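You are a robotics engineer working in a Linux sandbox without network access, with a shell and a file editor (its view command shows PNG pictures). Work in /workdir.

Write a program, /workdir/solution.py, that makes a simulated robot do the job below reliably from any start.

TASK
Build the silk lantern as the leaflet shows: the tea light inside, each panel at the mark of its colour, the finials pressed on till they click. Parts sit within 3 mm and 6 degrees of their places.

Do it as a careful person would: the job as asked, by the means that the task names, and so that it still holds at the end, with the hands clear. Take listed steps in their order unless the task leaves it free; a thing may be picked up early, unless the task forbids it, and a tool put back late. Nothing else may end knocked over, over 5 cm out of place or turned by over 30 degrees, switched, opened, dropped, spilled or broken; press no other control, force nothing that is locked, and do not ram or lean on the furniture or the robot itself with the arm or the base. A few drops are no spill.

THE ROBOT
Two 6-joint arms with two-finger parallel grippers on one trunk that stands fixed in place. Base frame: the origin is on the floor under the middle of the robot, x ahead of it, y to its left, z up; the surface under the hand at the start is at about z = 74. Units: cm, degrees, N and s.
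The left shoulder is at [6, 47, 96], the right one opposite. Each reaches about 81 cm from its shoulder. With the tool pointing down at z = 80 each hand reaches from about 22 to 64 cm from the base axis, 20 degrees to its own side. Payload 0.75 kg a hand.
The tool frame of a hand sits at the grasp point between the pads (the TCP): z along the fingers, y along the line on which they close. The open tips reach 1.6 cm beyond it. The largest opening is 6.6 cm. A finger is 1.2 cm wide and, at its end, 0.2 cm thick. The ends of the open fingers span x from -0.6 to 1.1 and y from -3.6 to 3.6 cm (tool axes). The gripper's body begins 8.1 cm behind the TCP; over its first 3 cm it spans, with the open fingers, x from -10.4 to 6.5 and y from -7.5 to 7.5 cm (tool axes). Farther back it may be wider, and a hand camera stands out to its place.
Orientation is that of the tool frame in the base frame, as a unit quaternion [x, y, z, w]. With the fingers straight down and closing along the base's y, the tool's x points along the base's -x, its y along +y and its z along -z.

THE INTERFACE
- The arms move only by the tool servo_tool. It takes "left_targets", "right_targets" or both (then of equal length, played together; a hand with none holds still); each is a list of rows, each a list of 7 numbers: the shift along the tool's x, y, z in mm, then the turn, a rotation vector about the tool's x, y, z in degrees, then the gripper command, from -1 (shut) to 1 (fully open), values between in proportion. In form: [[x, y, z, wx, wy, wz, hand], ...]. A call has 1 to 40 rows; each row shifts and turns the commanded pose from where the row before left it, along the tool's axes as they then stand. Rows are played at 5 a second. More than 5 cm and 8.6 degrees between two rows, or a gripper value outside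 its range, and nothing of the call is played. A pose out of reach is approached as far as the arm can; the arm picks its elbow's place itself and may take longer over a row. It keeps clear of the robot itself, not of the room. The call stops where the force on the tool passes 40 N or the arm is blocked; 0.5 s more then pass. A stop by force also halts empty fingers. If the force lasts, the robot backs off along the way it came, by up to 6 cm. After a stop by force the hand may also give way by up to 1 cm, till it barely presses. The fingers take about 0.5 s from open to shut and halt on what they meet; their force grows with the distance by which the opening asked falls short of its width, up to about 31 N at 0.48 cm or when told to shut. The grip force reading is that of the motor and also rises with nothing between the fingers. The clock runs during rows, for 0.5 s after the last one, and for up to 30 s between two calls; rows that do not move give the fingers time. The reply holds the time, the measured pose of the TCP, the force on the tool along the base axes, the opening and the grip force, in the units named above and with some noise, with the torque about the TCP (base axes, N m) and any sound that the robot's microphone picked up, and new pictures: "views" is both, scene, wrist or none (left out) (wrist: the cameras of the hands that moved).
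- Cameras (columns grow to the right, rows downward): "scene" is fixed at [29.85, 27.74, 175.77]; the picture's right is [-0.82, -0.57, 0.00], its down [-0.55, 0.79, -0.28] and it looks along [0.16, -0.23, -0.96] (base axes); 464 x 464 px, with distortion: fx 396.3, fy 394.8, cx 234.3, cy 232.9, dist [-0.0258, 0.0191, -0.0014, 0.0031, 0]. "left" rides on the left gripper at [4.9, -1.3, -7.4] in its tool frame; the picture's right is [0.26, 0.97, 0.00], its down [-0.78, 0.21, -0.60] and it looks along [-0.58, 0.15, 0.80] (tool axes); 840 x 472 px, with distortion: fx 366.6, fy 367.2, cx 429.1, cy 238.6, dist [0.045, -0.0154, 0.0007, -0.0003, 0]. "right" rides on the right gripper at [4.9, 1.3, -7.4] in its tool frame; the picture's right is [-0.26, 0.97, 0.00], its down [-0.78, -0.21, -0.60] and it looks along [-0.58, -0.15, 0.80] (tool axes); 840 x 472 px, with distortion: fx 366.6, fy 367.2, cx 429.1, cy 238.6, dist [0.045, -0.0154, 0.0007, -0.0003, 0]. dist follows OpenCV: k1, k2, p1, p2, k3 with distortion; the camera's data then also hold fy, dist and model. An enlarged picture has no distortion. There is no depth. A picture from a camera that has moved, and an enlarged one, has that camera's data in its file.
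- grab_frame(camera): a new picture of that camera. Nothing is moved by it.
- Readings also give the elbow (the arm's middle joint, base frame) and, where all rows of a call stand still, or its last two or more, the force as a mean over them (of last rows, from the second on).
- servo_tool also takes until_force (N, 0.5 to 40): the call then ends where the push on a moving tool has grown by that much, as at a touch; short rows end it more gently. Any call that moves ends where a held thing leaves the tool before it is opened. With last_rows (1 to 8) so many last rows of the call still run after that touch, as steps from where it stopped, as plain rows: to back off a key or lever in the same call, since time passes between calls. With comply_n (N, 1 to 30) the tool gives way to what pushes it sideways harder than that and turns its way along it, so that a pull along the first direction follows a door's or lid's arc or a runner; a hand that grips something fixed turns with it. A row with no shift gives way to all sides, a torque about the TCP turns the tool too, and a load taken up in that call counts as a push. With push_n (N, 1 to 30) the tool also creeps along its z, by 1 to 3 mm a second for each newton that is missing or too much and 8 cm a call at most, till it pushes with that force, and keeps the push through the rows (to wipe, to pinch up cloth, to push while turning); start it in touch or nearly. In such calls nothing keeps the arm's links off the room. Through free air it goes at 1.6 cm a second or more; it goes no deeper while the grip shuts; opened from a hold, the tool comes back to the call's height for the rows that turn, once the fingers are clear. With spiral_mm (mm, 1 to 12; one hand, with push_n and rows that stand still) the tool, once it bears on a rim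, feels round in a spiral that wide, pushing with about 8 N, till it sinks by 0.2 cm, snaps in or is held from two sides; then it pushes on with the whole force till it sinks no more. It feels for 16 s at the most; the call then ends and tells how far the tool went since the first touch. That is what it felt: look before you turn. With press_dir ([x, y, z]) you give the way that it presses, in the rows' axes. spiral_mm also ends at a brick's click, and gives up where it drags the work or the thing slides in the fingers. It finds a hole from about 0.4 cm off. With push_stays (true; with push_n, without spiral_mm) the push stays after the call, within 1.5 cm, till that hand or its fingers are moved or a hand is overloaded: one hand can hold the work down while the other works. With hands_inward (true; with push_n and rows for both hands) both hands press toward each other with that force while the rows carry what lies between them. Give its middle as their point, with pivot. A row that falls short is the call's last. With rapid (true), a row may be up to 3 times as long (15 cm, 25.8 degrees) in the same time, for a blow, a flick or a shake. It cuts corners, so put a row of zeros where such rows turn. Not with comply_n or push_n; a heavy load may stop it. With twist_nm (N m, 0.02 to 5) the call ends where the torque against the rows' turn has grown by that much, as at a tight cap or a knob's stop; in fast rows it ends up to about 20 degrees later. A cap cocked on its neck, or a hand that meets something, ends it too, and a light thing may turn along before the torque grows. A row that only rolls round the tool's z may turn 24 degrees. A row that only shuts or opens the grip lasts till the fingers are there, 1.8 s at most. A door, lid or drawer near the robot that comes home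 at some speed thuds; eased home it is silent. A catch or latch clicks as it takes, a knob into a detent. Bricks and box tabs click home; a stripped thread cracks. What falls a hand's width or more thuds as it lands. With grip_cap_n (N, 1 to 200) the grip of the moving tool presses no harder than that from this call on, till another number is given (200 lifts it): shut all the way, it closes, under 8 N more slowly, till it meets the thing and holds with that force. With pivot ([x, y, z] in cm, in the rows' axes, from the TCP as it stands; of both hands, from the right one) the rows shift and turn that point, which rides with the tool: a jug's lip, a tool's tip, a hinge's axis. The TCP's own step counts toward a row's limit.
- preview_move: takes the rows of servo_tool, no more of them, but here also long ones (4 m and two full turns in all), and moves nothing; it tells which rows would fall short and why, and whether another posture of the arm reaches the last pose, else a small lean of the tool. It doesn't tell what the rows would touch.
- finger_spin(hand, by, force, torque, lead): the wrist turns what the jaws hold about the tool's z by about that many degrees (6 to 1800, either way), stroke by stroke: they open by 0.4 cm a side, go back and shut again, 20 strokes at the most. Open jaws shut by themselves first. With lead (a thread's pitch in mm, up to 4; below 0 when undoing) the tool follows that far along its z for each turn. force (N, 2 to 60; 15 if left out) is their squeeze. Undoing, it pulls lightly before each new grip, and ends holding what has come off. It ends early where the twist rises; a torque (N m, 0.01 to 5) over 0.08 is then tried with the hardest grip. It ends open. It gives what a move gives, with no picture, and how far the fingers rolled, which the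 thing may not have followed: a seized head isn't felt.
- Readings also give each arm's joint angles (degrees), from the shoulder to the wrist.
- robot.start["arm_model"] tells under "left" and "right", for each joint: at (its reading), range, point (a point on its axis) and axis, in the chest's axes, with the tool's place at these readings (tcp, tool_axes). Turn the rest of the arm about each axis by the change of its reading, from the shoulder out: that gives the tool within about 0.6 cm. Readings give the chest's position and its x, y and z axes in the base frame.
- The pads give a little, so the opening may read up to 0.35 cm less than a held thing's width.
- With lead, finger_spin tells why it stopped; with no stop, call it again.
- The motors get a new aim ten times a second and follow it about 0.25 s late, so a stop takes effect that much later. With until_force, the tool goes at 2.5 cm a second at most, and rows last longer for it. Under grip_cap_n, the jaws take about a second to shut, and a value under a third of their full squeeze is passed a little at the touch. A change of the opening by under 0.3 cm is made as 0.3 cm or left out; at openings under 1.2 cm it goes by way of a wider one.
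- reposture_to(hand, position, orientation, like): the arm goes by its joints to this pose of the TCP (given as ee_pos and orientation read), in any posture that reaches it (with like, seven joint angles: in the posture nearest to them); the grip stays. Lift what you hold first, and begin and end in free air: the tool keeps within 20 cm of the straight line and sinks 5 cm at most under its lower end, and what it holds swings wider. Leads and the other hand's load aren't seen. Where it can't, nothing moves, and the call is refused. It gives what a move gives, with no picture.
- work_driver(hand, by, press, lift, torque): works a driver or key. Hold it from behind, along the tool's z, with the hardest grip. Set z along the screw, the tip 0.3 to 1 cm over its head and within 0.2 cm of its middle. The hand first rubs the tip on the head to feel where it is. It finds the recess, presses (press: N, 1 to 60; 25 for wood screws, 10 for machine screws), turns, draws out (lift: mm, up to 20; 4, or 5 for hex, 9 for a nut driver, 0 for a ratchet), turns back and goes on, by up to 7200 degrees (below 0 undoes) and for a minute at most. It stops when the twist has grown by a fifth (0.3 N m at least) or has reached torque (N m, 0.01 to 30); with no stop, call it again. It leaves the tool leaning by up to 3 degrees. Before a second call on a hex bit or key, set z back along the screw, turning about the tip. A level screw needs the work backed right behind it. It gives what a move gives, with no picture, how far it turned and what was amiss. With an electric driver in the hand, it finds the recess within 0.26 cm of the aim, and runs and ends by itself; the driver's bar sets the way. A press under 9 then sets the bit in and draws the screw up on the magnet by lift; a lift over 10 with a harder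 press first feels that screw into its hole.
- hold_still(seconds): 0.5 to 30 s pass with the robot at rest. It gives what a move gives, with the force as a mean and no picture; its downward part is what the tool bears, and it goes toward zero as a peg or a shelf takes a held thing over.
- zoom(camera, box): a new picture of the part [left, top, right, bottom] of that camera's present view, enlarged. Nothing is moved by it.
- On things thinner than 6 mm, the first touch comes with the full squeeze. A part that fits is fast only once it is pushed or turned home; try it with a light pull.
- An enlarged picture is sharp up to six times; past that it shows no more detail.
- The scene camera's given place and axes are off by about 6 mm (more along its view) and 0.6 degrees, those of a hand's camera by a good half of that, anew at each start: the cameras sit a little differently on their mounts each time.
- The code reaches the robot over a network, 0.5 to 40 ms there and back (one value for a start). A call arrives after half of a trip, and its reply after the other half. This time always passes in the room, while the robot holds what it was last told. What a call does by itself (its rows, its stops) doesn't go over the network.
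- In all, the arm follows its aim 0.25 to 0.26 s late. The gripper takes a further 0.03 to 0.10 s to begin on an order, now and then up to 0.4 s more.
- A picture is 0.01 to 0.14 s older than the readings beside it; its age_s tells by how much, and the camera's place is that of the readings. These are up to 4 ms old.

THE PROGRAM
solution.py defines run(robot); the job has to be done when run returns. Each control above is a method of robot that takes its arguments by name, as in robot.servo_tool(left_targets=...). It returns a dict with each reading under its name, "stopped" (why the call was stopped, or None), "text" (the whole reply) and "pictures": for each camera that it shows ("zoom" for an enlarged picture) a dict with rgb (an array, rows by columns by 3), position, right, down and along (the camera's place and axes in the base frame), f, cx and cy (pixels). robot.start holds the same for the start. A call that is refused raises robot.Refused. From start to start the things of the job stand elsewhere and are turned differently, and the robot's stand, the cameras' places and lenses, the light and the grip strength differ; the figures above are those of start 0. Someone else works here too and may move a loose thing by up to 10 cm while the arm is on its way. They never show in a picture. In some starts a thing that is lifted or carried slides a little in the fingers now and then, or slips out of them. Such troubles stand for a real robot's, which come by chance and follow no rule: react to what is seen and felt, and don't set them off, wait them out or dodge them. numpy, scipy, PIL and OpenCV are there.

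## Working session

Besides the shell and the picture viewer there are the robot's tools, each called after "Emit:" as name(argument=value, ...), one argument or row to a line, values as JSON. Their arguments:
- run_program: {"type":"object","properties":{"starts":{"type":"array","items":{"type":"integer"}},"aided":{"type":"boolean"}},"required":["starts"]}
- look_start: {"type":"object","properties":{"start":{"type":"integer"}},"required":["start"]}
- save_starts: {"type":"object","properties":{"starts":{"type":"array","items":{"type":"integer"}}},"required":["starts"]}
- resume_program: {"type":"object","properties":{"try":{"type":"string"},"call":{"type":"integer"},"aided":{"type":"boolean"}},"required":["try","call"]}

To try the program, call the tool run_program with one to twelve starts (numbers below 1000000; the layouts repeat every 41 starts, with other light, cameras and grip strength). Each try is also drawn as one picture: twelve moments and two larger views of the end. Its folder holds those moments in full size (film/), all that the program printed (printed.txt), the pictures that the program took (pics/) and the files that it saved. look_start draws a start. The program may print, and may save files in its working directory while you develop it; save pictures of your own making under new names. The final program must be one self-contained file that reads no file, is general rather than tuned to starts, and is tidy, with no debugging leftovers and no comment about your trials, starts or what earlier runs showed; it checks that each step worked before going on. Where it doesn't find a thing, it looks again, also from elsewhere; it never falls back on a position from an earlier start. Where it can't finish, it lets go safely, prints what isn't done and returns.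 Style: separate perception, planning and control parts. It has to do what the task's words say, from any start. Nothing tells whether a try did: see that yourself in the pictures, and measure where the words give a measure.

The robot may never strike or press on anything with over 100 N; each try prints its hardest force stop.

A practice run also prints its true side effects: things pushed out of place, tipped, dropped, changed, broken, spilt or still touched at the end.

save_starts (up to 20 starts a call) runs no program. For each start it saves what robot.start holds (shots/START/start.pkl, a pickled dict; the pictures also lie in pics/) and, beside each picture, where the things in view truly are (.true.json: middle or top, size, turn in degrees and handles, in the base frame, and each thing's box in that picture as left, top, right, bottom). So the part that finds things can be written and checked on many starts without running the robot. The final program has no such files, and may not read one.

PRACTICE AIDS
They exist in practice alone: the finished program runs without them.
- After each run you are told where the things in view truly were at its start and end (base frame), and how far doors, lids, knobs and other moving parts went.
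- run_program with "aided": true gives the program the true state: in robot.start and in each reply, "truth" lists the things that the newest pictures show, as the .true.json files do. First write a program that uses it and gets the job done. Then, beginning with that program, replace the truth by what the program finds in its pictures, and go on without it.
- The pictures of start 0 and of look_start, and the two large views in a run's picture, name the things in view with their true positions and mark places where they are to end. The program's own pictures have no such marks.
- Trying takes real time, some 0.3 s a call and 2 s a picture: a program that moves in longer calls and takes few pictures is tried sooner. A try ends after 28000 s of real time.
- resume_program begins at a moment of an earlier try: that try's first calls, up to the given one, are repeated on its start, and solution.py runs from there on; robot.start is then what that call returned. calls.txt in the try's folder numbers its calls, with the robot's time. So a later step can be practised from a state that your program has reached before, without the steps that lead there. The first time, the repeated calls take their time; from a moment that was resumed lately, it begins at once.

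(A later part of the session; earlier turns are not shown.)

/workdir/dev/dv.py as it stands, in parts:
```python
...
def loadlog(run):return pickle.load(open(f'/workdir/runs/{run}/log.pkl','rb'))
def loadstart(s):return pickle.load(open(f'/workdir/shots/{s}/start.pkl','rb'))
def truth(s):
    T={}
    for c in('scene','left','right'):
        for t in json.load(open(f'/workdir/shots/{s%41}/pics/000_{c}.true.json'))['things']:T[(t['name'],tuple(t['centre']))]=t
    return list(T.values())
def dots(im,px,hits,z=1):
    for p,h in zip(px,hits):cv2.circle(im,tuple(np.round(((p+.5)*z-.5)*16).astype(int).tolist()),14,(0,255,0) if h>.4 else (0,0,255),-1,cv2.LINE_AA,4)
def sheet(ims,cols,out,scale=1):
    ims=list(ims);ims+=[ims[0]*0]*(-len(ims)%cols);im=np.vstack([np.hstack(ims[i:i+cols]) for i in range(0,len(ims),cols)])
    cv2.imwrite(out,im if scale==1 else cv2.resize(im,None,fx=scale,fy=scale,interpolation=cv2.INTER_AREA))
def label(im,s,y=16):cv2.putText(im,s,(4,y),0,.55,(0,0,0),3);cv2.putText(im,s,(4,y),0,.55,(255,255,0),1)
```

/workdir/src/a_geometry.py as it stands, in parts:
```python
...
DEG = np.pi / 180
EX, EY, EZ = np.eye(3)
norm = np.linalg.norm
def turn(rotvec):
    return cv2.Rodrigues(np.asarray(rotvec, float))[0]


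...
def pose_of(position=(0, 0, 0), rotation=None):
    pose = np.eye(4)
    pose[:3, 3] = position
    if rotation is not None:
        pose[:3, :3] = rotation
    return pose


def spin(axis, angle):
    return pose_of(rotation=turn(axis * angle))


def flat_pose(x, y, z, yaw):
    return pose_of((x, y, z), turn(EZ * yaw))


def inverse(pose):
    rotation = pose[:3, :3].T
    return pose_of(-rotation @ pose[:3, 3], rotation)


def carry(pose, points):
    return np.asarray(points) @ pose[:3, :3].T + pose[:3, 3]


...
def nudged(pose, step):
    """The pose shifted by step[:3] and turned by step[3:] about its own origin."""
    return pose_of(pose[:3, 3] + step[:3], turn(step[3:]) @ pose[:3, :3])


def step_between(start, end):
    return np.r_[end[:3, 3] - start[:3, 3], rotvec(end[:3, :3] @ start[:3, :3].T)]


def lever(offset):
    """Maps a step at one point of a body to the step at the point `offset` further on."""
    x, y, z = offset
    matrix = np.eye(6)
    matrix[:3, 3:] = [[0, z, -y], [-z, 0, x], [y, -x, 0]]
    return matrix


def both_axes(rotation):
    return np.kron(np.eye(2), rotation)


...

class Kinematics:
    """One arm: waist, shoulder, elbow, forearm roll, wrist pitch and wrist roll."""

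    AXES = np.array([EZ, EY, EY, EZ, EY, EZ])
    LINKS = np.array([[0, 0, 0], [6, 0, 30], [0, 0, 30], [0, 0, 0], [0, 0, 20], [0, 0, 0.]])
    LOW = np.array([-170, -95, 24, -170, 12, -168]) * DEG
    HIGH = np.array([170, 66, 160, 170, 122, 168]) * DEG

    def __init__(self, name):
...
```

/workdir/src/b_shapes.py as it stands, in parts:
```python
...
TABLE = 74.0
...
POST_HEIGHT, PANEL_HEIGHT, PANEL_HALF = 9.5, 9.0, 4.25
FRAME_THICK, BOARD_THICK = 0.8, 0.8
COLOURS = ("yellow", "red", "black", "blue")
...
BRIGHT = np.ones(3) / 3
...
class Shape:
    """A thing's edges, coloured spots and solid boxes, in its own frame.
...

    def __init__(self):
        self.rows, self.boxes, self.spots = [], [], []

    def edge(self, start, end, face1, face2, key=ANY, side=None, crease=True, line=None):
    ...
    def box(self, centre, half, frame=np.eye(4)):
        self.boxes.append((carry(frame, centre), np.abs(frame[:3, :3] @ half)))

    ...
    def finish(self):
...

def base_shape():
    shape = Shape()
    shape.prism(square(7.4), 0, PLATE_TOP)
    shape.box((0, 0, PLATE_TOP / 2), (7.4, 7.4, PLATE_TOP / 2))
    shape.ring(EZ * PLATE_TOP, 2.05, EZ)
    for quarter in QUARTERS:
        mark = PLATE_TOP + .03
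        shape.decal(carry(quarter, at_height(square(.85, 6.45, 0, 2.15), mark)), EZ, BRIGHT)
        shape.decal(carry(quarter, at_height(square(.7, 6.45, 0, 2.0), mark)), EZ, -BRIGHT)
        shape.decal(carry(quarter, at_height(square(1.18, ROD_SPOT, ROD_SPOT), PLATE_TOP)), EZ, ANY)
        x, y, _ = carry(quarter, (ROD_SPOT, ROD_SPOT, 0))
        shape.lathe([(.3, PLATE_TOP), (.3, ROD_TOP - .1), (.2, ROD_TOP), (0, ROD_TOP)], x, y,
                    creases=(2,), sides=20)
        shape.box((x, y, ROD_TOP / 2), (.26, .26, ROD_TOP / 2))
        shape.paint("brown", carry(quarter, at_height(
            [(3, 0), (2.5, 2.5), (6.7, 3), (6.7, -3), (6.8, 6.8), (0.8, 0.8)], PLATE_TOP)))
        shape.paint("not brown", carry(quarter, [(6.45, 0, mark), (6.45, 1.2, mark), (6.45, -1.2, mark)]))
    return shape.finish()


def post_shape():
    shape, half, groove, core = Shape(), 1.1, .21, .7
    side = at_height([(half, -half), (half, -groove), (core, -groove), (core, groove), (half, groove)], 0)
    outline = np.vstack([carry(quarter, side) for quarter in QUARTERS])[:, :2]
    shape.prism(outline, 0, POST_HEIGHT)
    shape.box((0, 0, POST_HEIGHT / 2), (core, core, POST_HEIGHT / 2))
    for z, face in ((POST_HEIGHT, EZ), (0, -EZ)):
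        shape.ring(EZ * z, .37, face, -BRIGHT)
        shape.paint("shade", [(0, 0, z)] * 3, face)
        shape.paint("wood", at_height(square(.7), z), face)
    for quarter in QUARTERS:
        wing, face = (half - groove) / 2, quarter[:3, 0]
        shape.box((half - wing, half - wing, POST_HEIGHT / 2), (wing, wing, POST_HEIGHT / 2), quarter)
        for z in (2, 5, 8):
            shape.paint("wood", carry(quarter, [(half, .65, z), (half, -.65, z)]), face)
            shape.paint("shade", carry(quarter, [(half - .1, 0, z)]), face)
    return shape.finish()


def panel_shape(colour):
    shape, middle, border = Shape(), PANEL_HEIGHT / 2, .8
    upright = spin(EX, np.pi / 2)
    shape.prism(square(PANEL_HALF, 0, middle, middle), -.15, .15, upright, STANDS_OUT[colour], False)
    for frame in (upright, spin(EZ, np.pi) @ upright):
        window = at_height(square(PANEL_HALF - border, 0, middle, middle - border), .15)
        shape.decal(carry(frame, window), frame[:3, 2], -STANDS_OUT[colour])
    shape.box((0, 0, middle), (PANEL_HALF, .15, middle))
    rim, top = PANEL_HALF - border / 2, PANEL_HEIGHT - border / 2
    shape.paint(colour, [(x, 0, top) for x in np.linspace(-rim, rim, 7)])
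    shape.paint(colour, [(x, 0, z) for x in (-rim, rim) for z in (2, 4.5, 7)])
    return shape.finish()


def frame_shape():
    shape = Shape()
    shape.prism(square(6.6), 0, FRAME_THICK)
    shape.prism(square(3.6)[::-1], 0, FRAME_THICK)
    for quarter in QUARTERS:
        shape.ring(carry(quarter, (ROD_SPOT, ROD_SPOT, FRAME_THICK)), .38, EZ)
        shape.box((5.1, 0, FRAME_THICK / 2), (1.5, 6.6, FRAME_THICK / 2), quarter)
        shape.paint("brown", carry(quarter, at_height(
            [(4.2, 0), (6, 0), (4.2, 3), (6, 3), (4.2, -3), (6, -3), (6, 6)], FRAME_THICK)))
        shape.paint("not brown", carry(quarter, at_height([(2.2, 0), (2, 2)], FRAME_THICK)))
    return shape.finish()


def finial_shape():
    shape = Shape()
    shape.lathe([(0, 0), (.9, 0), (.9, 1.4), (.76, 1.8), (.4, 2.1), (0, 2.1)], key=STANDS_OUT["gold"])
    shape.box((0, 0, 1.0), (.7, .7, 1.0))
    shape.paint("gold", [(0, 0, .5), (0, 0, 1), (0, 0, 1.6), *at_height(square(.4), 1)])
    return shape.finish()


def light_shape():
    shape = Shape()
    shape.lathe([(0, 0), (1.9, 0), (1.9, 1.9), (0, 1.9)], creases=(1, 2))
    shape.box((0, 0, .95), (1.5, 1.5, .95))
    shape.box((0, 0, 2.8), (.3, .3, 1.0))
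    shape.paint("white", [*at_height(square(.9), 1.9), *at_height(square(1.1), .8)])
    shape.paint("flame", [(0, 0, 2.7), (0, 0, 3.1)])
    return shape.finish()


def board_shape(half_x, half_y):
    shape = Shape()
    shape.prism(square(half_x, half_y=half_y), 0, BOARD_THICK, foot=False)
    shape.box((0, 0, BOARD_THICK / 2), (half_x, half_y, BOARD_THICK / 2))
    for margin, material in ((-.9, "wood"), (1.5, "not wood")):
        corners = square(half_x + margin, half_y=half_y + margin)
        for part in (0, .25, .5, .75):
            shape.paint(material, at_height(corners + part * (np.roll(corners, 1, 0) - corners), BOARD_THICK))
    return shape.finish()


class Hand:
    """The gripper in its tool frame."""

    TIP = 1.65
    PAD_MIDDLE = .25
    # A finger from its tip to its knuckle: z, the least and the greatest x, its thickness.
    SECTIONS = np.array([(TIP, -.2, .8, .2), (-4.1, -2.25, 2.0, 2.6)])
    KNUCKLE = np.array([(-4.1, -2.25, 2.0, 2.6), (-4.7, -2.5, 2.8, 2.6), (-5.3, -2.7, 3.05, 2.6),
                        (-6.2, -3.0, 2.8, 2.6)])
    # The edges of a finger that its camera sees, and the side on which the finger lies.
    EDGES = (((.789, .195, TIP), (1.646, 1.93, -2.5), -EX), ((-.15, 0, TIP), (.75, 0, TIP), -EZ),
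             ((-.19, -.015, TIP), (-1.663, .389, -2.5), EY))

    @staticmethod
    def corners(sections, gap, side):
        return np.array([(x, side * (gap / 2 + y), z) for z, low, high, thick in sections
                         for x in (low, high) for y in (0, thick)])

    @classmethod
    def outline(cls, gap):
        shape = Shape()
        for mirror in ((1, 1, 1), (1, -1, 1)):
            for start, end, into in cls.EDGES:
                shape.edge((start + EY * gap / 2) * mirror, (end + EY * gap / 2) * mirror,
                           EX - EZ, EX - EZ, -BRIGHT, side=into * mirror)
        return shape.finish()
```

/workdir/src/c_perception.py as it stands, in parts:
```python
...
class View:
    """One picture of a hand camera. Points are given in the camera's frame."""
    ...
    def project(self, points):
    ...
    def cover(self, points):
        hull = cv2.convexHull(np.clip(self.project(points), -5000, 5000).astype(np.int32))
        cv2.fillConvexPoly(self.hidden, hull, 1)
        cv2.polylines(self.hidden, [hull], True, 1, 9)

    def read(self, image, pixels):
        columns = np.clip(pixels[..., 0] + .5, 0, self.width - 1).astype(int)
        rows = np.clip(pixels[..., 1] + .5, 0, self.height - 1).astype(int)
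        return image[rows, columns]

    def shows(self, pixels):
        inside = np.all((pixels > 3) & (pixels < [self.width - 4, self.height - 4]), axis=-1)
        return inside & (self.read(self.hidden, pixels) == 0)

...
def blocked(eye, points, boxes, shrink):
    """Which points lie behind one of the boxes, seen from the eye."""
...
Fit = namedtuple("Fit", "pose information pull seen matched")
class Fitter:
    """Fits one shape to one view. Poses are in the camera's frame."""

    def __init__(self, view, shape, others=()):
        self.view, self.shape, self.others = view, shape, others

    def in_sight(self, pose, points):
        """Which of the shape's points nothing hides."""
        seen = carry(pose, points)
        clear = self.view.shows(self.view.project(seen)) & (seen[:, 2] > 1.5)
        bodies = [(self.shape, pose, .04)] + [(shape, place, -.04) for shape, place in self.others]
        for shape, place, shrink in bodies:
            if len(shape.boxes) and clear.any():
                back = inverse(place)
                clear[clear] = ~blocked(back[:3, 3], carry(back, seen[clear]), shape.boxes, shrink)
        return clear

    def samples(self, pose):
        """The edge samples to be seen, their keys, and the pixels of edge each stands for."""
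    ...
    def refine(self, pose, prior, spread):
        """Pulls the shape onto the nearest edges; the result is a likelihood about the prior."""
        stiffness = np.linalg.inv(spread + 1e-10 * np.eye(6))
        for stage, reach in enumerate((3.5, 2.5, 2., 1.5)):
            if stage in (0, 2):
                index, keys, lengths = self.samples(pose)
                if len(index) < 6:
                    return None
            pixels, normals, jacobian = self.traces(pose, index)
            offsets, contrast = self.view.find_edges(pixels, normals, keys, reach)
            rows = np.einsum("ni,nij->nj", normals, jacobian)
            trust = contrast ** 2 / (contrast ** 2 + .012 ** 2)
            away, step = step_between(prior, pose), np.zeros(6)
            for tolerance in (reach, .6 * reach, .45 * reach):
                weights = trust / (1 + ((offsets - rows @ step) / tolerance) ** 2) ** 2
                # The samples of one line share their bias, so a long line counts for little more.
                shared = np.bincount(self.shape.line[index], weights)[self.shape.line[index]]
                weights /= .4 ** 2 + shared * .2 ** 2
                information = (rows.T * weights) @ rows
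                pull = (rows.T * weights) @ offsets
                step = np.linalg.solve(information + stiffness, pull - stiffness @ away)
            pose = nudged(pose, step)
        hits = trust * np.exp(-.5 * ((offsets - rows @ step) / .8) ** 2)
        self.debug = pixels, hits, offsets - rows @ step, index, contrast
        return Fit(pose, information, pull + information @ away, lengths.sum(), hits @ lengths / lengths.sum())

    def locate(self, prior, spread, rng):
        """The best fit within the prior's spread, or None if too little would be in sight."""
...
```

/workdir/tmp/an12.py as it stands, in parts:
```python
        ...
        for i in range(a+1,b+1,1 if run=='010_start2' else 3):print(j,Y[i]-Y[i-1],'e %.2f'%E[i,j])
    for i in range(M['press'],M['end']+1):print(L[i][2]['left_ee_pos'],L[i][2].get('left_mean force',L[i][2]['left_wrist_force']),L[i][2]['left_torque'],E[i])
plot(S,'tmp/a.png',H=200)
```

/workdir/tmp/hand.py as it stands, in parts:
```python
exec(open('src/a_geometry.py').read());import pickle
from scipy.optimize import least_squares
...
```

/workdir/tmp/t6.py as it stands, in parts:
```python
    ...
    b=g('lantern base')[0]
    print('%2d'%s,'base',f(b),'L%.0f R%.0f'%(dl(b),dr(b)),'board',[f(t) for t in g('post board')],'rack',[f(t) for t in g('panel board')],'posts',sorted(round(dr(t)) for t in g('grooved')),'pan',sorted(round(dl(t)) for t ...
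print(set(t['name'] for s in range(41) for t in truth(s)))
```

```bash
cd /workdir; python3 - <<'EOF'
s=open('src/a_geometry.py').read()
a=s.index('class Kinematics:')
s=s[:a]+'''def between(start, end, part):
    return nudged(start, part * step_between(start, end))


class Kinematics:
    """One arm: waist, shoulder, elbow, forearm roll, wrist pitch and wrist roll."""

    AXES = np.array([EZ, EY, EY, EZ, EY, EZ])
    LINKS = np.array([[0, 0, 0], [6, 0, 30], [0, 0, 30], [0, 0, 0], [0, 0, 20], [0, 0, 0.]])
    LOW = np.array([-170, -95, 26, -170, 14, -165]) * DEG
    HIGH = np.array([170, 66, 160, 170, 120, 165]) * DEG

    def __init__(self, name):
        self.side = 1 if name == "left" else -1
        self.shoulder = np.array([6, 47 * self.side, 96.])
        self.signs = np.array([-self.side, 1, 1, -self.side, 1, -self.side])

    def from_readings(self, degrees):
        return np.delete(degrees, 2) * self.signs * DEG

    def to_readings(self, joints):
        return np.insert(joints * self.signs / DEG, 2, 0)

    def chain(self, joints):
        """The tool's pose and its Jacobian."""
        rotation, point, axes, points = np.eye(3), self.shoulder, [], []
        for angle, axis, link in zip(joints, self.AXES, self.LINKS):
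            axes.append(rotation @ axis)
            points.append(point)
            rotation = rotation @ turn(axis * angle)
            point = point + rotation @ link
        jacobian = np.c_[np.cross(axes, point - np.array(points)), axes].T
        return pose_of(point, rotation), jacobian

    def tool(self, joints):
        return self.chain(joints)[0]

    def wrist(self, poses):
        """Where the wrist is, seen from the shoulder."""
        return poses[..., :3, 3] - self.LINKS[4, 2] * poses[..., :3, 2] - self.shoulder

    def solve(self, poses):
        """The joint angles for one or many tool poses; NaN where one is too far away."""
        upper, fore = norm(self.LINKS[1]), norm(self.LINKS[2])
        kink = np.arctan2(self.LINKS[1, 0], self.LINKS[1, 2])
        x, y, z = np.moveaxis(self.wrist(poses), -1, 0)
        cosine = (x * x + y * y + z * z - upper ** 2 - fore ** 2) / (2 * upper * fore)
        waist, bend = np.arctan2(y, x), np.arccos(np.where(np.abs(cosine) <= 1, cosine, np.nan))
        lean = np.arctan2(np.hypot(x, y), z) - np.arctan2(fore * np.sin(bend), upper + fore * cosine)
        cw, sw, cp, sp = np.cos(waist), np.sin(waist), np.cos(lean + bend), np.sin(lean + bend)
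        forearm = np.stack([cw * cp, sw * cp, -sp, -sw, cw, 0 * sw, cw * sp, sw * sp, cp], axis=-1)
        m = forearm.reshape(*waist.shape, 3, 3) @ poses[..., :3, :3]
        return np.stack([waist, lean - kink, bend + kink, np.arctan2(m[..., 1, 2], m[..., 0, 2]),
                         np.arccos(np.clip(m[..., 2, 2], -1, 1)),
                         np.arctan2(m[..., 2, 1], -m[..., 2, 0])], axis=-1)

    def margin(self, joints):
        """How far the joints are inside their working range; negative outside it."""
        return np.nan_to_num(np.minimum(joints - self.LOW, self.HIGH - joints).min(axis=-1), nan=-1.)
'''
open('src/a_geometry.py','w').write(s)
EOF
python3 - <<'EOF'
import os;os.chdir('/workdir')
exec(open('dev/dv.py').read())
d=loadstart(0);print(d['arm_model']['left']);print(d.keys())
K=Kinematics('left');q=K.from_readings(d['left_joint angles']);print(q,K.solve(K.tool(q)),K.solve(np.array([K.tool(q),pose_of((100,0,0))])),K.margin(K.solve(np.array([K.tool(q),pose_of((100,0,0))]))))
L=loadlog('006_start0')
print(set(n for n,k,r in L))
for n,k,r in L:
    if n=='zoom':print(r.keys());break
L=loadlog('011_start20')
for n,k,r in L:
    if n=='reposture_to':print(r);break
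EOF
```

```text
{'at': [60.59, 18.42, 0.0, 62.64, 0.07, 99.68, 60.46], 'range': [[-175.0, 175.0], [-104.0, 70.0], [0.0, 0.0], [2.0, 178.0], [-175.0, 175.0], [-105.0, 126.0], [-175.0, 175.0]], 'point': [[6.0, 47.0, -4.81], [6.0, 47.0, 0.0], [6.0, 47.0, 0.0], [13.43, 33.82, 26.58], [23.13, 16.61, 29.69], [27.98, 8.0, 31.25], [27.9, 8.12, 20.77]], 'axis': [[0.0, 0.0, -1.0], [0.8712, 0.491, 0.0], [0.0, 0.0, 0.0], [0.8712, 0.491, 0.0], [-0.485, 0.8606, -0.1555], [0.8712, 0.4908, -0.0012], [0.0073, -0.0106, 0.9999]], 'slides': [False, False, False, False, False, False, False], 'tcp': [27.84, 8.22, 11.28], 'tool_axes': [[-1.0, 0.0016, 0.0065], [0.0017, 0.9999, 0.0106], [-0.0065, 0.0106, -0.9999]]}
dict_keys(['stopped', 'text', 't', 'left_ee_pos', 'left_orientation', 'left_wrist_force', 'left_torque', 'left_finger_gap', 'left_grasp_force', 'left_joint angles', 'left_elbow', 'right_ee_pos', 'right_orientation', 'right_wrist_force', 'right_torque', 'right_finger_gap', 'right_grasp_force', 'right_joint angles', 'right_elbow', 'chest position', 'chest axes', 'pictures', 'arm_model'])
[-1.058  0.321  1.093 -0.002  1.74  -1.056] [-1.058  0.321  1.093 -0.002  1.74  -1.056] [[-1.058  0.321  1.093 -0.002  1.74  -1.056]
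 [-0.464    nan    nan    nan    nan    nan]] [ 0.354 -1.   ]
{'start', 'servo_tool', 'zoom'}
dict_keys(['stopped', 'text', '1.60 times; it has an f, cx and cy of its own', 'truth', 'real', 'pictures'])
{'stopped': None, 'text': 't: 44.3\nleft_ee_pos: [33.19, 6.51, 97.53]\nleft_orientation: [0.456, 0.89, 0.005, 0.004]\nleft_wrist_force: [1.0, -1.1, 2.7]\nleft_torque: [0.12, 0.12, -0.02]\nleft_finger_gap: 6.59\nleft_grasp_force: 0.1\nleft_joint angles: [56.4, 26.7, 0.0, 68.2, -0.7, 84.8, 2.1]\nleft_elbow: [16.41, 31.3, 120.1]\nright_ee_pos: [31.91, -41.93, 102.81]\nright_orientation: [-0.172, 0.985, -0.006, -0.005]\nright_wrist_force: [1.7, 0.3, -0.3]\nright_torque: [0.05, -0.09, 0.0]\nright_finger_gap: 6.59\nright_grasp_force: 0.0\nright_joint angles: [11.6, -17.2, 0.0, 114.1, -0.7, 83.6, -8.2]\nright_elbow: [2.9, -47.63, 126.39]\nchest position: [0.01, -0.01, 95.99]\nchest axes: [[1.0, 0.0, 0.0], [0.0, 1.0, 0.0], [0.0, 0.0, 1.0]]', 't': 44.3, 'left_ee_pos': [33.19, 6.51, 97.53], 'left_orientation': [0.456, 0.89, 0.005, 0.004], 'left_wrist_force': [1.0, -1.1, 2.7], 'left_torque': [0.12, 0.12, -0.02], 'left_finger_gap': 6.59, 'left_grasp_force': 0.1, 'left_joint angles': [56.4, 26.7, 0.0, 68.2, -0.7, 84.8, 2.1], 'left_elbow': [16.41, 31.3, 120.1], 'right_ee_pos': [31.91, -41.93, 102.81], 'right_orientation': [-0.172, 0.985, -0.006, -0.005], 'right_wrist_force': [1.7, 0.3, -0.3], 'right_torque': [0.05, -0.09, 0.0], 'right_finger_gap': 6.59, 'right_grasp_force': 0.0, 'right_joint angles': [11.6, -17.2, 0.0, 114.1, -0.7, 83.6, -8.2], 'right_elbow': [2.9, -47.63, 126.39], 'chest position': [0.01, -0.01, 95.99], 'chest axes': [[1.0, 0.0, 0.0], [0.0, 1.0, 0.0], [0.0, 0.0, 1.0]], 'truth': [{'name': 'lantern base', 'centre': [46.8, 2.7, 80.3], 'size': [14.8, 14.8, 12.6], 'yaw': 31.0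, 'tilt': 0, 'foot_top_z': [74.0, 86.6]}, {'name': 'grooved post', 'centre': [50.3, -15.6, 79.5], 'size': [2.2, 2.2, 9.5], 'yaw': -97.0, 'tilt': 0, 'foot_top_z': [74.8, 84.3]}, {'name': 'grooved post', 'centre': [56.7, -16.4, 79.5], 'size': [2.2, 2.2, 9.5], 'yaw': -97.0, 'tilt': 0, 'foot_top_z': [74.8, 84.3]}, {'name': 'grooved post', 'centre': [49.5, -21.6, 79.5], 'size': [2.2, 2.2, 9.5], 'yaw': -97.0, 'tilt': 0, 'foot_top_z': [74.8, 84.3]}, {'name': 'grooved post', 'centre': [56.0, -22.4, 79.5], 'size': [2.2, 2.2, 9.5], 'yaw': -97.0, 'tilt': 0, 'foot_top_z': [74.8, 84.3]}, {'name': 'battery tea light', 'centre': [34.8, 20.2, 76.7], 'size': [3.8, 3.8, 3.8], 'yaw': 138.0, 'tilt': 0, 'foot_top_z': [74.8, 78.6]}, {'name': 'red silk panel', 'centre': [46.2, 25.2, 79.3], 'size': [8.5, 0.3, 9.0], 'yaw': -81.0, 'tilt': 2, 'foot_top_z': [74.8, 83.8]}, {'name': 'blue silk panel', 'centre': [57.0, 26.9, 79.3], 'size': [8.5, 0.3, 9.0], 'yaw': -81.0, 'tilt': 2, 'foot_top_z': [74.8, 83.8]}, {'name': 'black silk panel', 'centre': [51.6, 26.1, 79.3], 'size': [8.5, 0.3, 9.0], 'yaw': -81.0, 'tilt': 2, 'foot_top_z': [74.8, 83.8]}, {'name': 'yellow silk panel', 'centre': [40.7, 24.4, 79.3], 'size': [8.5, 0.3, 9.0], 'yaw': -81.0, 'tilt': 2, 'foot_top_z': [74.8, 83.8]}, {'name': 'lantern top frame', 'centre': [38.1, -21.7, 76.4], 'size': [13.2, 13.2, 0.8], 'yaw': -97.0, 'tilt': 0, 'foot_top_z': [76.0, 76.8]}, {'name': 'gold finial', 'centre': [49.3, -27.3, 75.8], 'size': [1.8, 1.8, 2.1], 'yaw': 83.0, 'tilt': 0, 'foot_top_z': [74.8, 76.9]}, {'name': 'gold finial', 'centre': [53.9, -32.0, 75.8], 'size': [1.8, 1.8, 2.1], 'yaw': -106.0, 'tilt': 0, 'foot_top_z': [74.8, 76.9]}, {'name': 'gold finial', 'centre': [48.8, -37.7, 75.0], 'size': [1.8, 1.8, 2.1], 'yaw': -139.0, 'tilt': 0, 'foot_top_z':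 [74.0, 76.1]}, {'name': 'gold finial', 'centre': [54.1, -38.4, 75.0], 'size': [1.8, 1.8, 2.1], 'yaw': 107.0, 'tilt': 0, 'foot_top_z': [74.0, 76.1]}, {'name': 'panel board', 'centre': [46.3, 25.3, 75.3], 'size': [15.0, 28.0, 2.6], 'yaw': -81.0, 'tilt': 0, 'foot_top_z': [74.0, 76.6]}], 'real': 0.45090818405151367, 'pictures': {}, 'u': array([-0.986,  0.461,  1.19 ,  0.011,  1.479, -0.037])}
```

```bash
cd /workdir; python3 - <<'EOF'
exec(open('dev/dv.py').read())
L=loadlog('006_start0');ims=[]
for i,(n,k,r) in enumerate(L):
    for c,p in r['pictures'].items():
        if c=='zoom':
            im=cv2.imdecode(p['png'],1);s=400/max(im.shape[:2]);im=cv2.resize(im,None,fx=s,fy=s,interpolation=cv2.INTER_AREA);o=np.zeros((300,400,3),np.uint8);o[:im.shape[0],:im.shape[1]]=im[:300];label(o,str(i));ims.append(o)
print(len(ims));sheet(ims[:30],5,'tmp/a.png',.9)
EOF
```

```text
27
```

View /workdir/tmp/a.png

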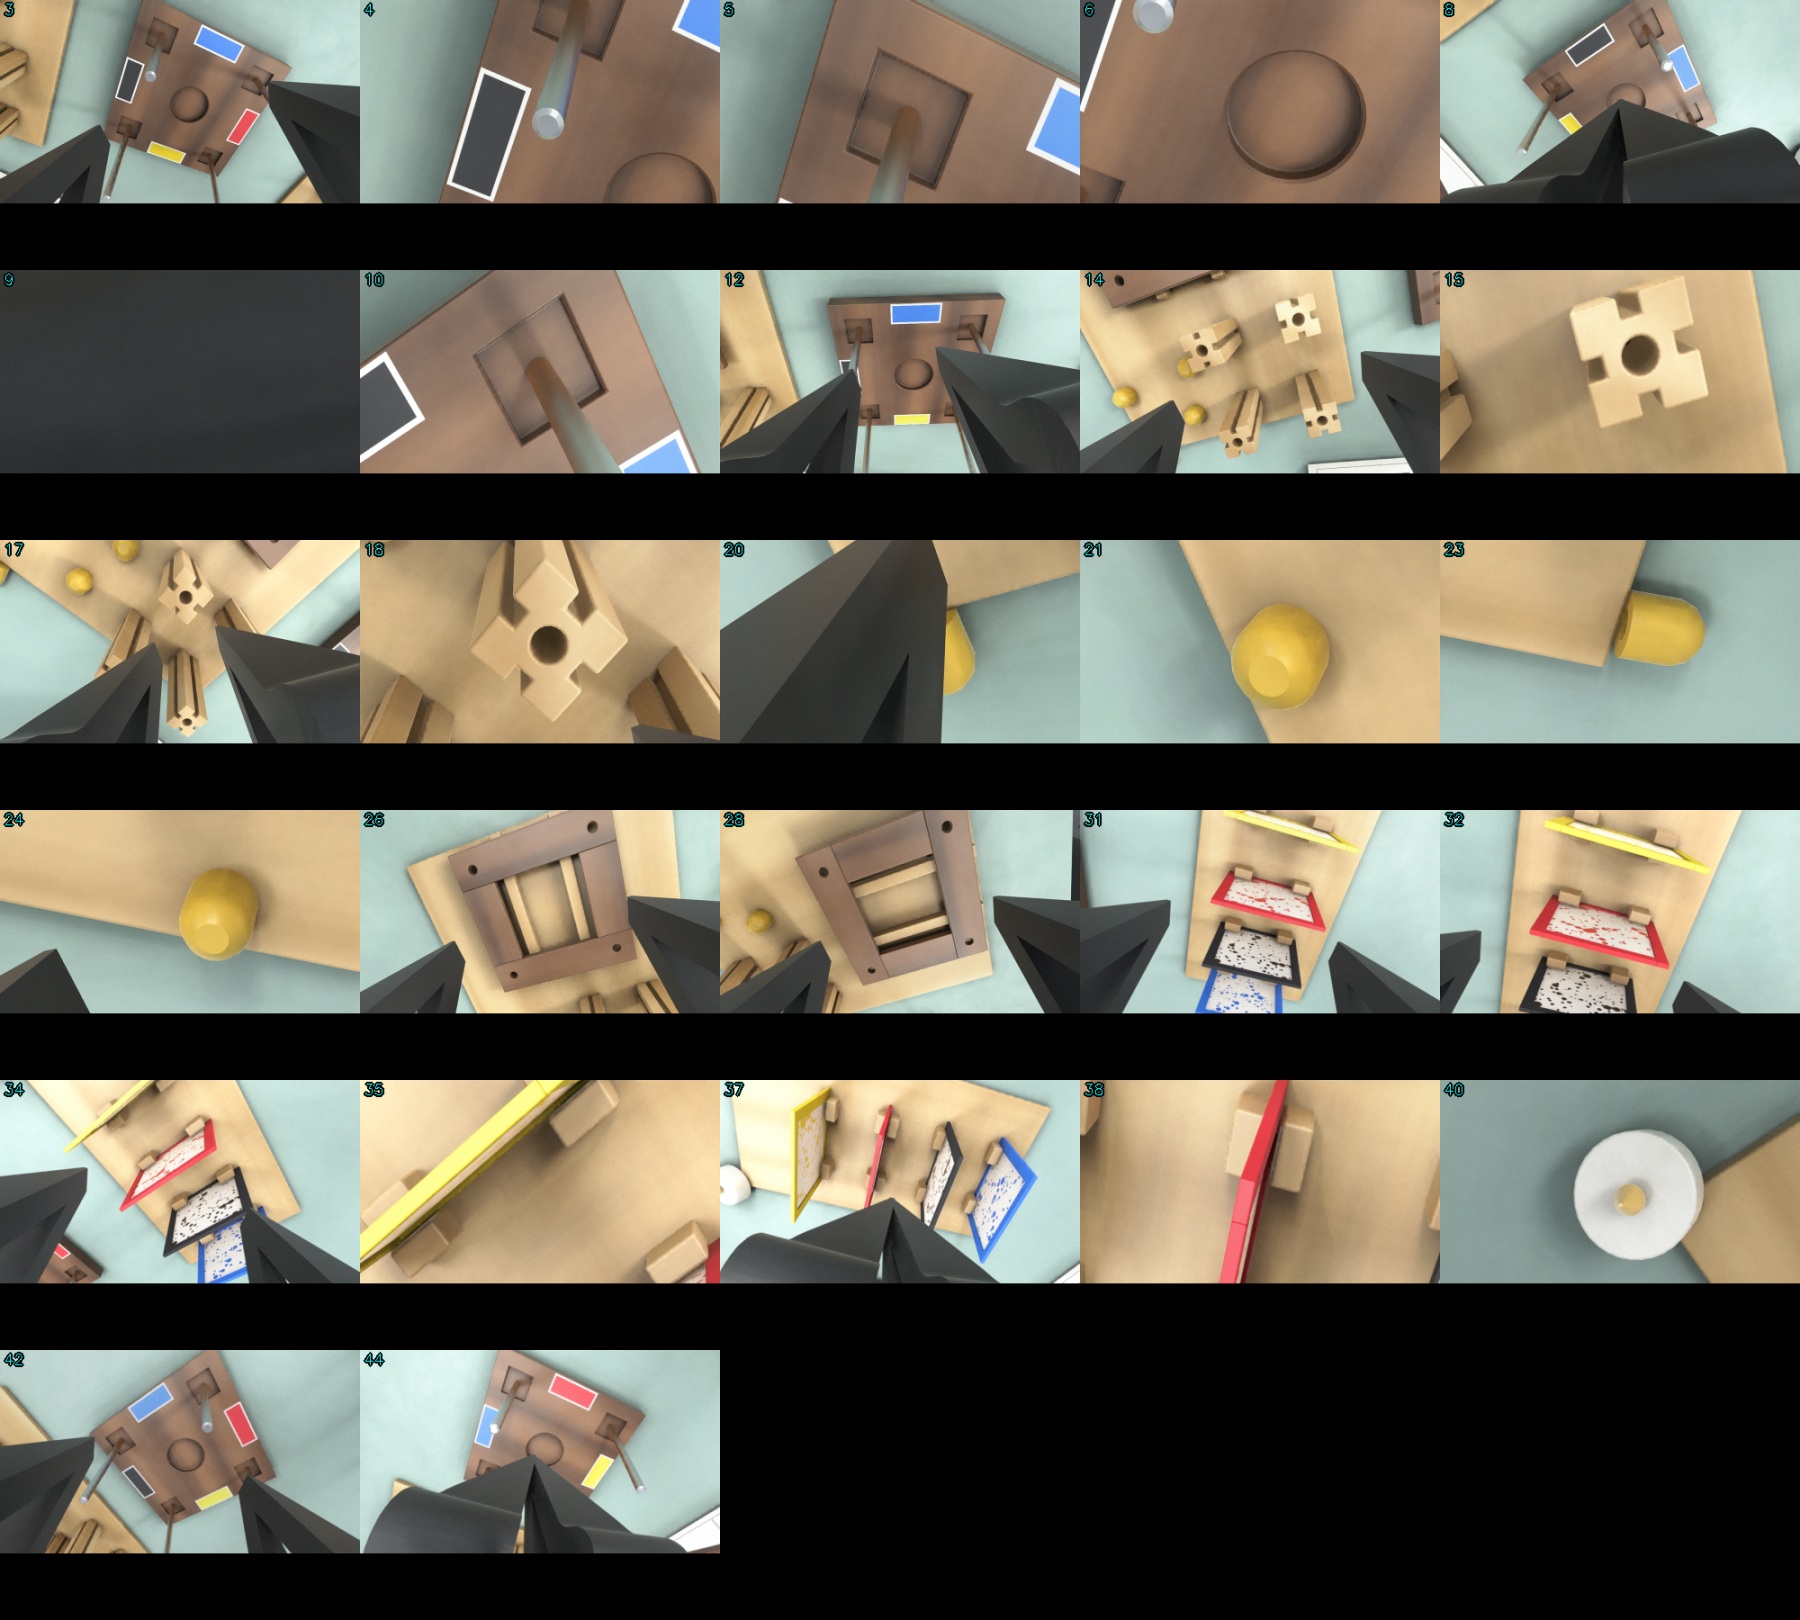

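```bash
cd /workdir; python3 - <<'EOF'
s=open('src/b_shapes.py').read()
a=s.index('class Hand:')
s=s[:a]+'''class Gripper:
    """The hand in its tool frame."""

    TIP, PAD_MIDDLE, OPEN = 1.65, .3, 6.6
    # A finger from its tip to its knuckle: z, the least and the greatest x, its thickness.
    FINGER = np.array([(TIP, -.2, .8, .2), (-4.1, -2.25, 2.0, 2.6)])
    KNUCKLE = np.array([(-4.1, -2.25, 2.0, 2.6), (-4.7, -2.5, 2.8, 2.6), (-5.3, -2.7, 3.05, 2.6),
                        (-6.2, -3.0, 2.8, 2.6)])
    # The edges of a finger that its camera sees, and the side on which the finger lies.
    EDGES = (((.789, .195, TIP), (1.646, 1.93, -2.5), -EX), ((-.15, 0, TIP), (.75, 0, TIP), -EZ),
             ((-.19, -.015, TIP), (-1.663, .389, -2.5), EY))
    # Centres and half sizes of the rail, the camera, the bracket opposite it and the wrist.
    BODY = np.array([((0, 0, -8.9), (2.0, 7.5, 1.4)), ((4.9, 0, -8.4), (1.7, 2.8, 1.6)),
                     ((-6.5, 0, -11.8), (3.9, 3.2, 2.3)), ((0, 0, -15), (4, 4, 5))])

    @staticmethod
    def corners(sections, gap, side):
        return np.array([(x, side * (gap / 2 + y), z) for z, low, high, thick in sections
                         for x in (low, high) for y in (0, thick)])

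    @classmethod
    def shape(cls, gap):
        shape = Shape()
        for mirror in ((1, 1, 1), (1, -1, 1)):
            for start, end, into in cls.EDGES:
                shape.edge((start + EY * gap / 2) * mirror, (end + EY * gap / 2) * mirror,
                           EX - EZ, EX - EZ, -BRIGHT, side=into * mirror)
        return shape.finish()

    @classmethod
    def boxes(cls, gap):
        return np.concatenate([cls.BODY, [((.3, side * (gap / 2 + half), z), (2 * half, half, 2.3))
                                          for side in (1, -1) for z, half in ((-.7, .8), (-5.3, 1.4))]])

    @classmethod
    def balls(cls, gap):
        """Balls (x, y, z, radius) that line the hand, with the room to be left around it."""
        sections = np.vstack([cls.FINGER, cls.KNUCKLE[1:]])[::-1]
        balls = []
        for z in np.arange(cls.TIP, -7, -.55):
            low, high, thick = (np.interp(z, sections[:, 0], sections[:, k]) for k in (1, 2, 3))
            room = min(.03 + .1 * (cls.TIP - z), .45)
            balls += [(x, side * (gap / 2 + y), z, room) for side in (1, -1) for y in (0, thick)
                      for x in np.linspace(low, high, 2 + int((high - low) / .8))]
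        return np.vstack([balls] + [box_balls(centre, half - .5, 1.3, .9) for centre, half in cls.BODY])


def box_balls(centre, half, spacing, radius):
    """Balls on the surface of a box."""
    axes = [np.linspace(-1, 1, 2 + int(2 * size / spacing)) for size in half]
    grid = np.stack(np.meshgrid(*axes), axis=-1).reshape(-1, 3)
    points = centre + half * grid[np.abs(grid).max(axis=1) == 1]
    return np.c_[points, np.full(len(points), radius)]
'''
s=s.replace('''    def __init__(self):
        self.rows, self.boxes, self.spots = [], [], []
''','''    def __init__(self, turns=1, flips=False, height=0.):
        self.rows, self.boxes, self.spots = [], [], []
        self.round, self.height = turns > 4, height
        upends = [np.eye(4), pose_of(EZ * height, turn(EX * np.pi))][:1 + flips]
        self.symmetries = np.array([upend @ spin(EZ, 2 * np.pi * k / turns)
                                    for upend in upends for k in range(turns)])
''')
s=s.replace('''def base_shape():
    shape = Shape()''','''def base_shape():
    shape = Shape(4)''')
s=s.replace("shape, half, groove, core = Shape(), 1.1, .21, .7","shape, half, groove, core = Shape(4, True, POST_HEIGHT), 1.1, .21, .7")
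s=s.replace("shape, middle, border = Shape(), PANEL_HEIGHT / 2, .8","shape, middle, border = Shape(2, False, PANEL_HEIGHT), PANEL_HEIGHT / 2, .8")
s=s.replace('''def frame_shape():
    shape = Shape()''','''def frame_shape():
    shape = Shape(4, False, FRAME_THICK)''')
s=s.replace('''def finial_shape():
    shape = Shape()''','''def finial_shape():
    shape = Shape(24, False, 2.1)''')
s=s.replace('''def light_shape():
    shape = Shape()''','''def light_shape():
    shape = Shape(24, False, 1.9)''')
s=s.replace('''def board_shape(half_x, half_y):
    shape = Shape()''','''def board_shape(half_x, half_y):
    shape = Shape(2)''')
open('src/b_shapes.py','w').write(s)
EOF
cat > src/d_scene.py <<'EOF'


def doubt(shift, angle):
    """Standard deviations of a pose, from cm and degrees."""
    return np.r_[np.broadcast_to(shift, 3), np.broadcast_to(angle, 3) * DEG]


class Node:
    """A pose that the filter estimates, relative to its parent or else to the robot's base."""

    def __init__(self, scene):
        self.scene, self.parent, self.local = scene, None, np.eye(4)
        self.block = slice(6 * len(scene.nodes), 6 * len(scene.nodes) + 6)
        scene.nodes.append(self)
        scene.covariance = np.pad(scene.covariance, (0, 6))

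    def pose(self):
        return self.parent.pose() @ self.local if self.parent else self.local

    def jacobian(self):
        """The step of the pose for a step of the filter's state."""
        if self.parent:
            rotation = self.parent.pose()[:3, :3]
            jacobian = lever(rotation @ self.local[:3, 3]) @ self.parent.jacobian()
        else:
            rotation, jacobian = np.eye(3), np.zeros((6, len(self.scene.covariance)))
        jacobian[:, self.block] = both_axes(rotation)
        return jacobian

    def correct(self, step):
        self.local = nudged(self.local, step)

    def fade(self, keep):
        self.scene.covariance[self.block] *= keep
        self.scene.covariance[:, self.block] *= keep

    def loosen(self, sigma):
        self.scene.covariance[self.block, self.block] += np.diag(sigma ** 2)

    def reset(self, parent, local, sigma):
        self.parent, self.local = parent, local
        self.fade(0)
        self.loosen(sigma)


class Thing(Node):
    """A part or a board. Its slack is how far it may shift without being lost from sight."""

    def __init__(self, scene, name, kind, shape):
        super().__init__(scene)
        self.name, self.kind, self.shape = name, kind, shape
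        self.known, self.slack = False, np.zeros(6)

    def put(self, parent, local, sigma, slack):
        self.reset(parent, local, sigma)
        self.known, self.slack = True, slack

    def centre(self):
        return carry(self.pose(), self.shape.middle)


class Limb(Node):
    """An arm's readings and their errors: an offset in each joint, a little flex, the camera's mount."""

    OFFSETS = np.array([1., .7, .7, 2.2, 1.5, 3.]) * DEG
    FLEX = doubt(.04, .1)

    def __init__(self, scene, name, start):
        super().__init__(scene)
        self.name, self.kinematics = name, Kinematics(name)
        self.offsets, self.joints = np.zeros(6), None
        self.loosen(self.OFFSETS)
        self.tool, self.camera, self.fingers = Node(scene), Node(scene), Node(scene)
        self.tool.reset(self, np.eye(4), self.FLEX)
        self.fingers.reset(self.tool, np.eye(4), doubt(.03, .1))
        picture = start["pictures"][name]
        axes = Rotation.from_matrix(np.array([picture[axis] for axis in ("right", "down", "along")]).T)
        mount = inverse(self.read_pose(start)) @ pose_of(picture["position"], axes.as_matrix())
        self.camera.reset(self.tool, mount, doubt(.35, .3))
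        self.read(start)

    def read_pose(self, reply):
        return pose_of(reply[self.name + "_ee_pos"],
                       Rotation.from_quat(reply[self.name + "_orientation"]).as_matrix())

    def read(self, reply):
        """Takes the joint angles from a reply; they and the pose are both rounded, so both are used."""
        rough = self.kinematics.from_readings(reply[self.name + "_joint angles"])
        pose, jacobian = self.kinematics.chain(rough)
        weights = 1 / doubt(.005, .04)
        joints = rough + np.linalg.lstsq(
            np.vstack([jacobian * weights[:, None], np.eye(6) / (.03 * DEG)]),
            np.r_[step_between(pose, self.read_pose(reply)) * weights, np.zeros(6)], rcond=None)[0]
        if self.joints is not None:
            keep = np.exp(-np.abs(joints - self.joints) @ [1, 1, 1, .5, .5, .3] / (60 * DEG))
            self.tool.local = between(np.eye(4), self.tool.local, keep)
            self.tool.fade(keep)
            self.tool.loosen(self.FLEX * np.sqrt(1 - keep ** 2))
        self.joints, self.gap = joints, reply[self.name + "_finger_gap"]
        self.force = np.array(reply.get(self.name + "_mean force", reply[self.name + "_wrist_force"]))

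    def pose(self):
        return self.kinematics.tool(self.joints + self.offsets)

    def jacobian(self):
        jacobian = np.zeros((6, len(self.scene.covariance)))
        jacobian[:, self.block] = self.kinematics.chain(self.joints + self.offsets)[1]
        return jacobian

    def correct(self, step):
        self.offsets = self.offsets + step

    def joints_for(self, poses):
        """The joint readings at which the tool truly has these poses."""
        return self.kinematics.solve(poses @ inverse(self.tool.local)) - self.offsets

    def tool_at(self, joints):
        return self.kinematics.tool(joints + self.offsets) @ self.tool.local


class Scene:
    """A Kalman filter over the errors of both arms and the poses of all things."""

    def __init__(self, start):
        self.nodes, self.covariance = [], np.zeros((0, 0))
        self.limbs = {name: Limb(self, name, start) for name in ("left", "right")}
        post, finial = post_shape(), finial_shape()
        self.base = Thing(self, "base", "base", base_shape())
        self.boards = [Thing(self, "post board", "board", board_shape(14, 11.5)),
                       Thing(self, "panel board", "board", board_shape(14, 7.5))]
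        self.light = Thing(self, "tea light", "light", light_shape())
        self.posts = [Thing(self, "post", "post", post) for _ in range(4)]
        self.panels = {colour: Thing(self, colour + " panel", "panel", panel_shape(colour))
                       for colour in COLOURS}
        self.frame = Thing(self, "top frame", "frame", frame_shape())
        self.finials = [Thing(self, "finial", "finial", finial) for _ in range(4)]
        self.things = [node for node in self.nodes if isinstance(node, Thing)]

    def read(self, reply):
        for limb in self.limbs.values():
            limb.read(reply)

    def known(self):
        return [thing for thing in self.things if thing.known]

    def relative(self, camera, node):
        """A node's pose in a camera's frame, and its Jacobian."""
        eye, pose = camera.pose(), node.pose()
        jacobian = node.jacobian() - lever(pose[:3, 3] - eye[:3, 3]) @ camera.jacobian()
        return inverse(eye) @ pose, both_axes(eye[:3, :3].T) @ jacobian

    def expect(self, camera, node):
        pose, jacobian = self.relative(camera, node)
        return pose, jacobian @ self.covariance @ jacobian.T

    def surprise(self, camera, node, fit):
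        """Chi-square of a fit against what was expected."""
        pose, spread = self.expect(camera, node)
        away = step_between(pose, fit.pose)
        return away @ np.linalg.solve(np.eye(6) + fit.information @ spread, fit.information) @ away

    def absorb(self, camera, node, fit):
        total = np.zeros(len(self.covariance))
        for _ in range(3):
            pose, jacobian = self.relative(camera, node)
            across = self.covariance @ jacobian.T
            gain = across @ np.linalg.inv(np.eye(6) + fit.information @ jacobian @ across)
            step = gain @ (fit.information @ (step_between(pose, fit.pose) + jacobian @ total) + fit.pull)
            for each in self.nodes:
                each.correct((step - total)[each.block])
            total = step
        self.covariance -= gain @ fit.information @ across.T
        self.covariance = (self.covariance + self.covariance.T) / 2

    def solids(self, but=()):
        """The boxes and poses of all known things and of both hands."""
        solids = [(thing.shape.boxes, thing.pose()) for thing in self.known() if thing not in but]
        return solids + [(Gripper.boxes(limb.gap), limb.tool.pose())
                         for limb in self.limbs.values() if limb not in but]

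    def ground(self, points):
        """The height of the table or of a board under each point."""
        heights = np.full(len(points), TABLE)
        for board in self.boards:
            if board.known:
                inside = np.abs(carry(inverse(board.pose()), points)[:, :2]) < board.shape.boxes[0, 1, :2]
                heights[inside.all(axis=1)] = TABLE + BOARD_THICK
        return heights
EOF
python3 - <<'EOF'
s=open('/workdir/src/c_perception.py').read()
s=s.replace('''        bodies = [(self.shape, pose, .04)] + [(shape, place, -.04) for shape, place in self.others]
        for shape, place, shrink in bodies:
            if len(shape.boxes) and clear.any():
                back = inverse(place)
                clear[clear] = ~blocked(back[:3, 3], carry(back, seen[clear]), shape.boxes, shrink)
''','''        for boxes, place, shrink in [(self.shape.boxes, pose, .04), *((*other, -.04) for other in self.others)]:
            if len(boxes) and clear.any():
                back = inverse(place)
                clear[clear] = ~blocked(back[:3, 3], carry(back, seen[clear]), boxes, shrink)
''')
s=s.replace('''        return Fit(pose, information, pull + information @ away, lengths.sum(), hits @ lengths / lengths.sum())''',
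'''        soften = np.linalg.inv(2 * np.eye(6) + information * self.FLOOR ** 2)
        return Fit(pose, soften @ information, soften @ (pull - information @ step), lengths.sum(),
                   hits @ lengths / lengths.sum())''')
s=s.replace('''Poses are in the camera's frame."""

    def __init__(self, view, shape, others=()):''','''Poses are in the camera's frame."""

    FLOOR = np.r_[[.008] * 3, [.04 * DEG] * 3]

    def __init__(self, view, shape, others=()):''')
s=s.replace('''"""Pulls the shape onto the nearest edges; the result is a likelihood about the prior."""''','''"""Pulls the shape onto the nearest edges."""''')
open('/workdir/src/c_perception.py','w').write(s)
EOF
```

```text
(no output)
```

```bash
cd /workdir; cat >> dev/dv.py <<'EOF'
def true_pose(t,shape):
    """rough pose from a truth entry (tilt direction unknown)"""
    c=np.array(t['centre'],float);n=t['name'];yaw=t['yaw']*DEG
    if 'board' in n:return flat_pose(c[0],c[1],74,yaw+np.pi/2)
    z={'base':74,'post':c[2]-4.75,'panel':c[2]-4.5,'frame':c[2]-.4,'finial':c[2]-1.05,'light':c[2]-1.9}[n.split()[-1]]
    return flat_pose(c[0],c[1],z,yaw)
def seed(scene,T):
    left={'post':list(scene.posts),'finial':list(scene.finials)}
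    for t in T:
        n=t['name'];k=n.split()[-1]
        if t['tilt']>5:continue
        th={'lantern base':scene.base,'post board':scene.boards[0],'panel board':scene.boards[1],'battery tea light':scene.light,'lantern top frame':scene.frame}.get(n)
        if th is None:th=scene.panels[n.split()[0]] if k=='panel' else left[k].pop()
        th.put(None,true_pose(t,th.shape),doubt((.05,.05,.03),(1.5,1.5,.5) if k=='panel' else (.1,.1,.5)),doubt(.2,2))
EOF
cat > tmp/t8.py <<'EOF'
exec(open('dev/dv.py').read())
rng=np.random.default_rng(0);S=[];ims=[];M={}
for s in range(41):
    d=loadstart(s);sc=Scene(d);seed(sc,truth(s))
    for h,l in sc.limbs.items():
        v=View(d['pictures'][h]);P,sp=sc.expect(l.camera,l.fingers);fit=Fitter(v,Gripper.shape(l.gap)).locate(P,sp,rng);sc.absorb(l.camera,l.fingers,fit)
        P=sc.expect(l.camera,l.fingers)[0]
        for sd in(1,-1):
            for part in(Gripper.FINGER,Gripper.KNUCKLE):v.cover(carry(P,Gripper.corners(part,l.gap,sd)))
        im=v.rgb[:,:,::-1].copy();good=False
        fing=v.project(carry(P,[(.9,sd*(l.gap/2+1.1),-2) for sd in(1,-1)]))
        def fitter(th):
            C=inverse(l.camera.pose());return Fitter(v,th.shape,[(b,C@p) for b,p in sc.solids([th,l])])
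        order=sorted([sc.base,*[b for b in sc.boards if b.known],*([sc.frame] if sc.frame.known else [])],key=lambda th:-fitter(th).samples(sc.expect(l.camera,th)[0])[2].sum())
        for th in order+[t for t in sc.known() if t not in order]:
            f=fitter(th);P,sp=sc.expect(l.camera,th);fit=f.locate(P,sp,rng)
            if fit is None or fit.seen<(500 if not good else 60):continue
            su=sc.surprise(l.camera,th,fit)
            if fit.matched>.55 and su<40:sc.absorb(l.camera,th,fit);good=True
            if not good:continue
            M.setdefault(th.kind,[]).append((fit.matched,su));f.refine(fit.pose,P,sp);dots(im,*f.debug[:2])
            if fit.matched>.55:
                P=sc.expect(l.camera,th)[0];pts=np.array([p for p,_,_ in th.shape.spots]);fc=np.array([p for _,p,_ in th.shape.spots])
                ok=(f.in_sight(P,pts) if th.kind not in('finial','light','panel') else Fitter(v,Gripper.shape(1),f.others).in_sight(P,pts))&(np.sum((inverse(P)[:3,3]-pts)*fc,1)>=0)
                for p,o,(_,_,m) in zip(pts,ok,th.shape.spots):
                    if o:S.append((s,h,th.kind,m,v.read(v.log,v.project(carry(P,p)))))
        if good:
            g=np.stack(np.meshgrid(np.arange(30,66,1.),np.arange(-42,42,1.),[74]),-1).reshape(-1,3);px=v.project(carry(inverse(l.camera.pose()),g));px=px[v.shows(px)]
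            c=v.read(v.log,px);green=c[:,1]-c[:,0];S.append((s,h,'','table',np.median(c[green>np.percentile(green,70)],0)));S.append((s,h,'','finger',v.read(v.log,fing).mean(0)))
            label(im,f'{s} {h}');ims.append(im)
pickle.dump(S,open('tmp/col.pkl','wb'))
for k,m in M.items():m=np.array(m);print(k,len(m),np.percentile(m[:,0],[5,25,50,75,95]),np.percentile(m[:,1],[50,75,95]))
sheet(ims[:9],3,'tmp/a.png',.8);print(len(ims))
EOF
time python3 tmp/t8.py
```

```text
base 70 [0.769 0.802 0.821 0.843 0.871] [ 3.303  5.934 10.024]
frame 49 [0.688 0.749 0.778 0.812 0.848] [ 3.302  5.788 12.107]
board 70 [0.859 0.906 0.94  0.978 0.99 ] [1.835 3.129 7.853]
panel 180 [0.545 0.678 0.751 0.85  0.894] [1.534 3.128 9.568]
post 152 [0.709 0.791 0.837 0.88  0.927] [0.64  1.226 2.092]
light 22 [0.792 0.896 0.928 0.96  0.983] [ 1.169  3.97  10.41 ]
finial 1 [0.981 0.981 0.981 0.981 0.981] [1.872 1.872 1.872]
71
real	1m45.409s
user	1m43.993s
sys	0m1.788s
```

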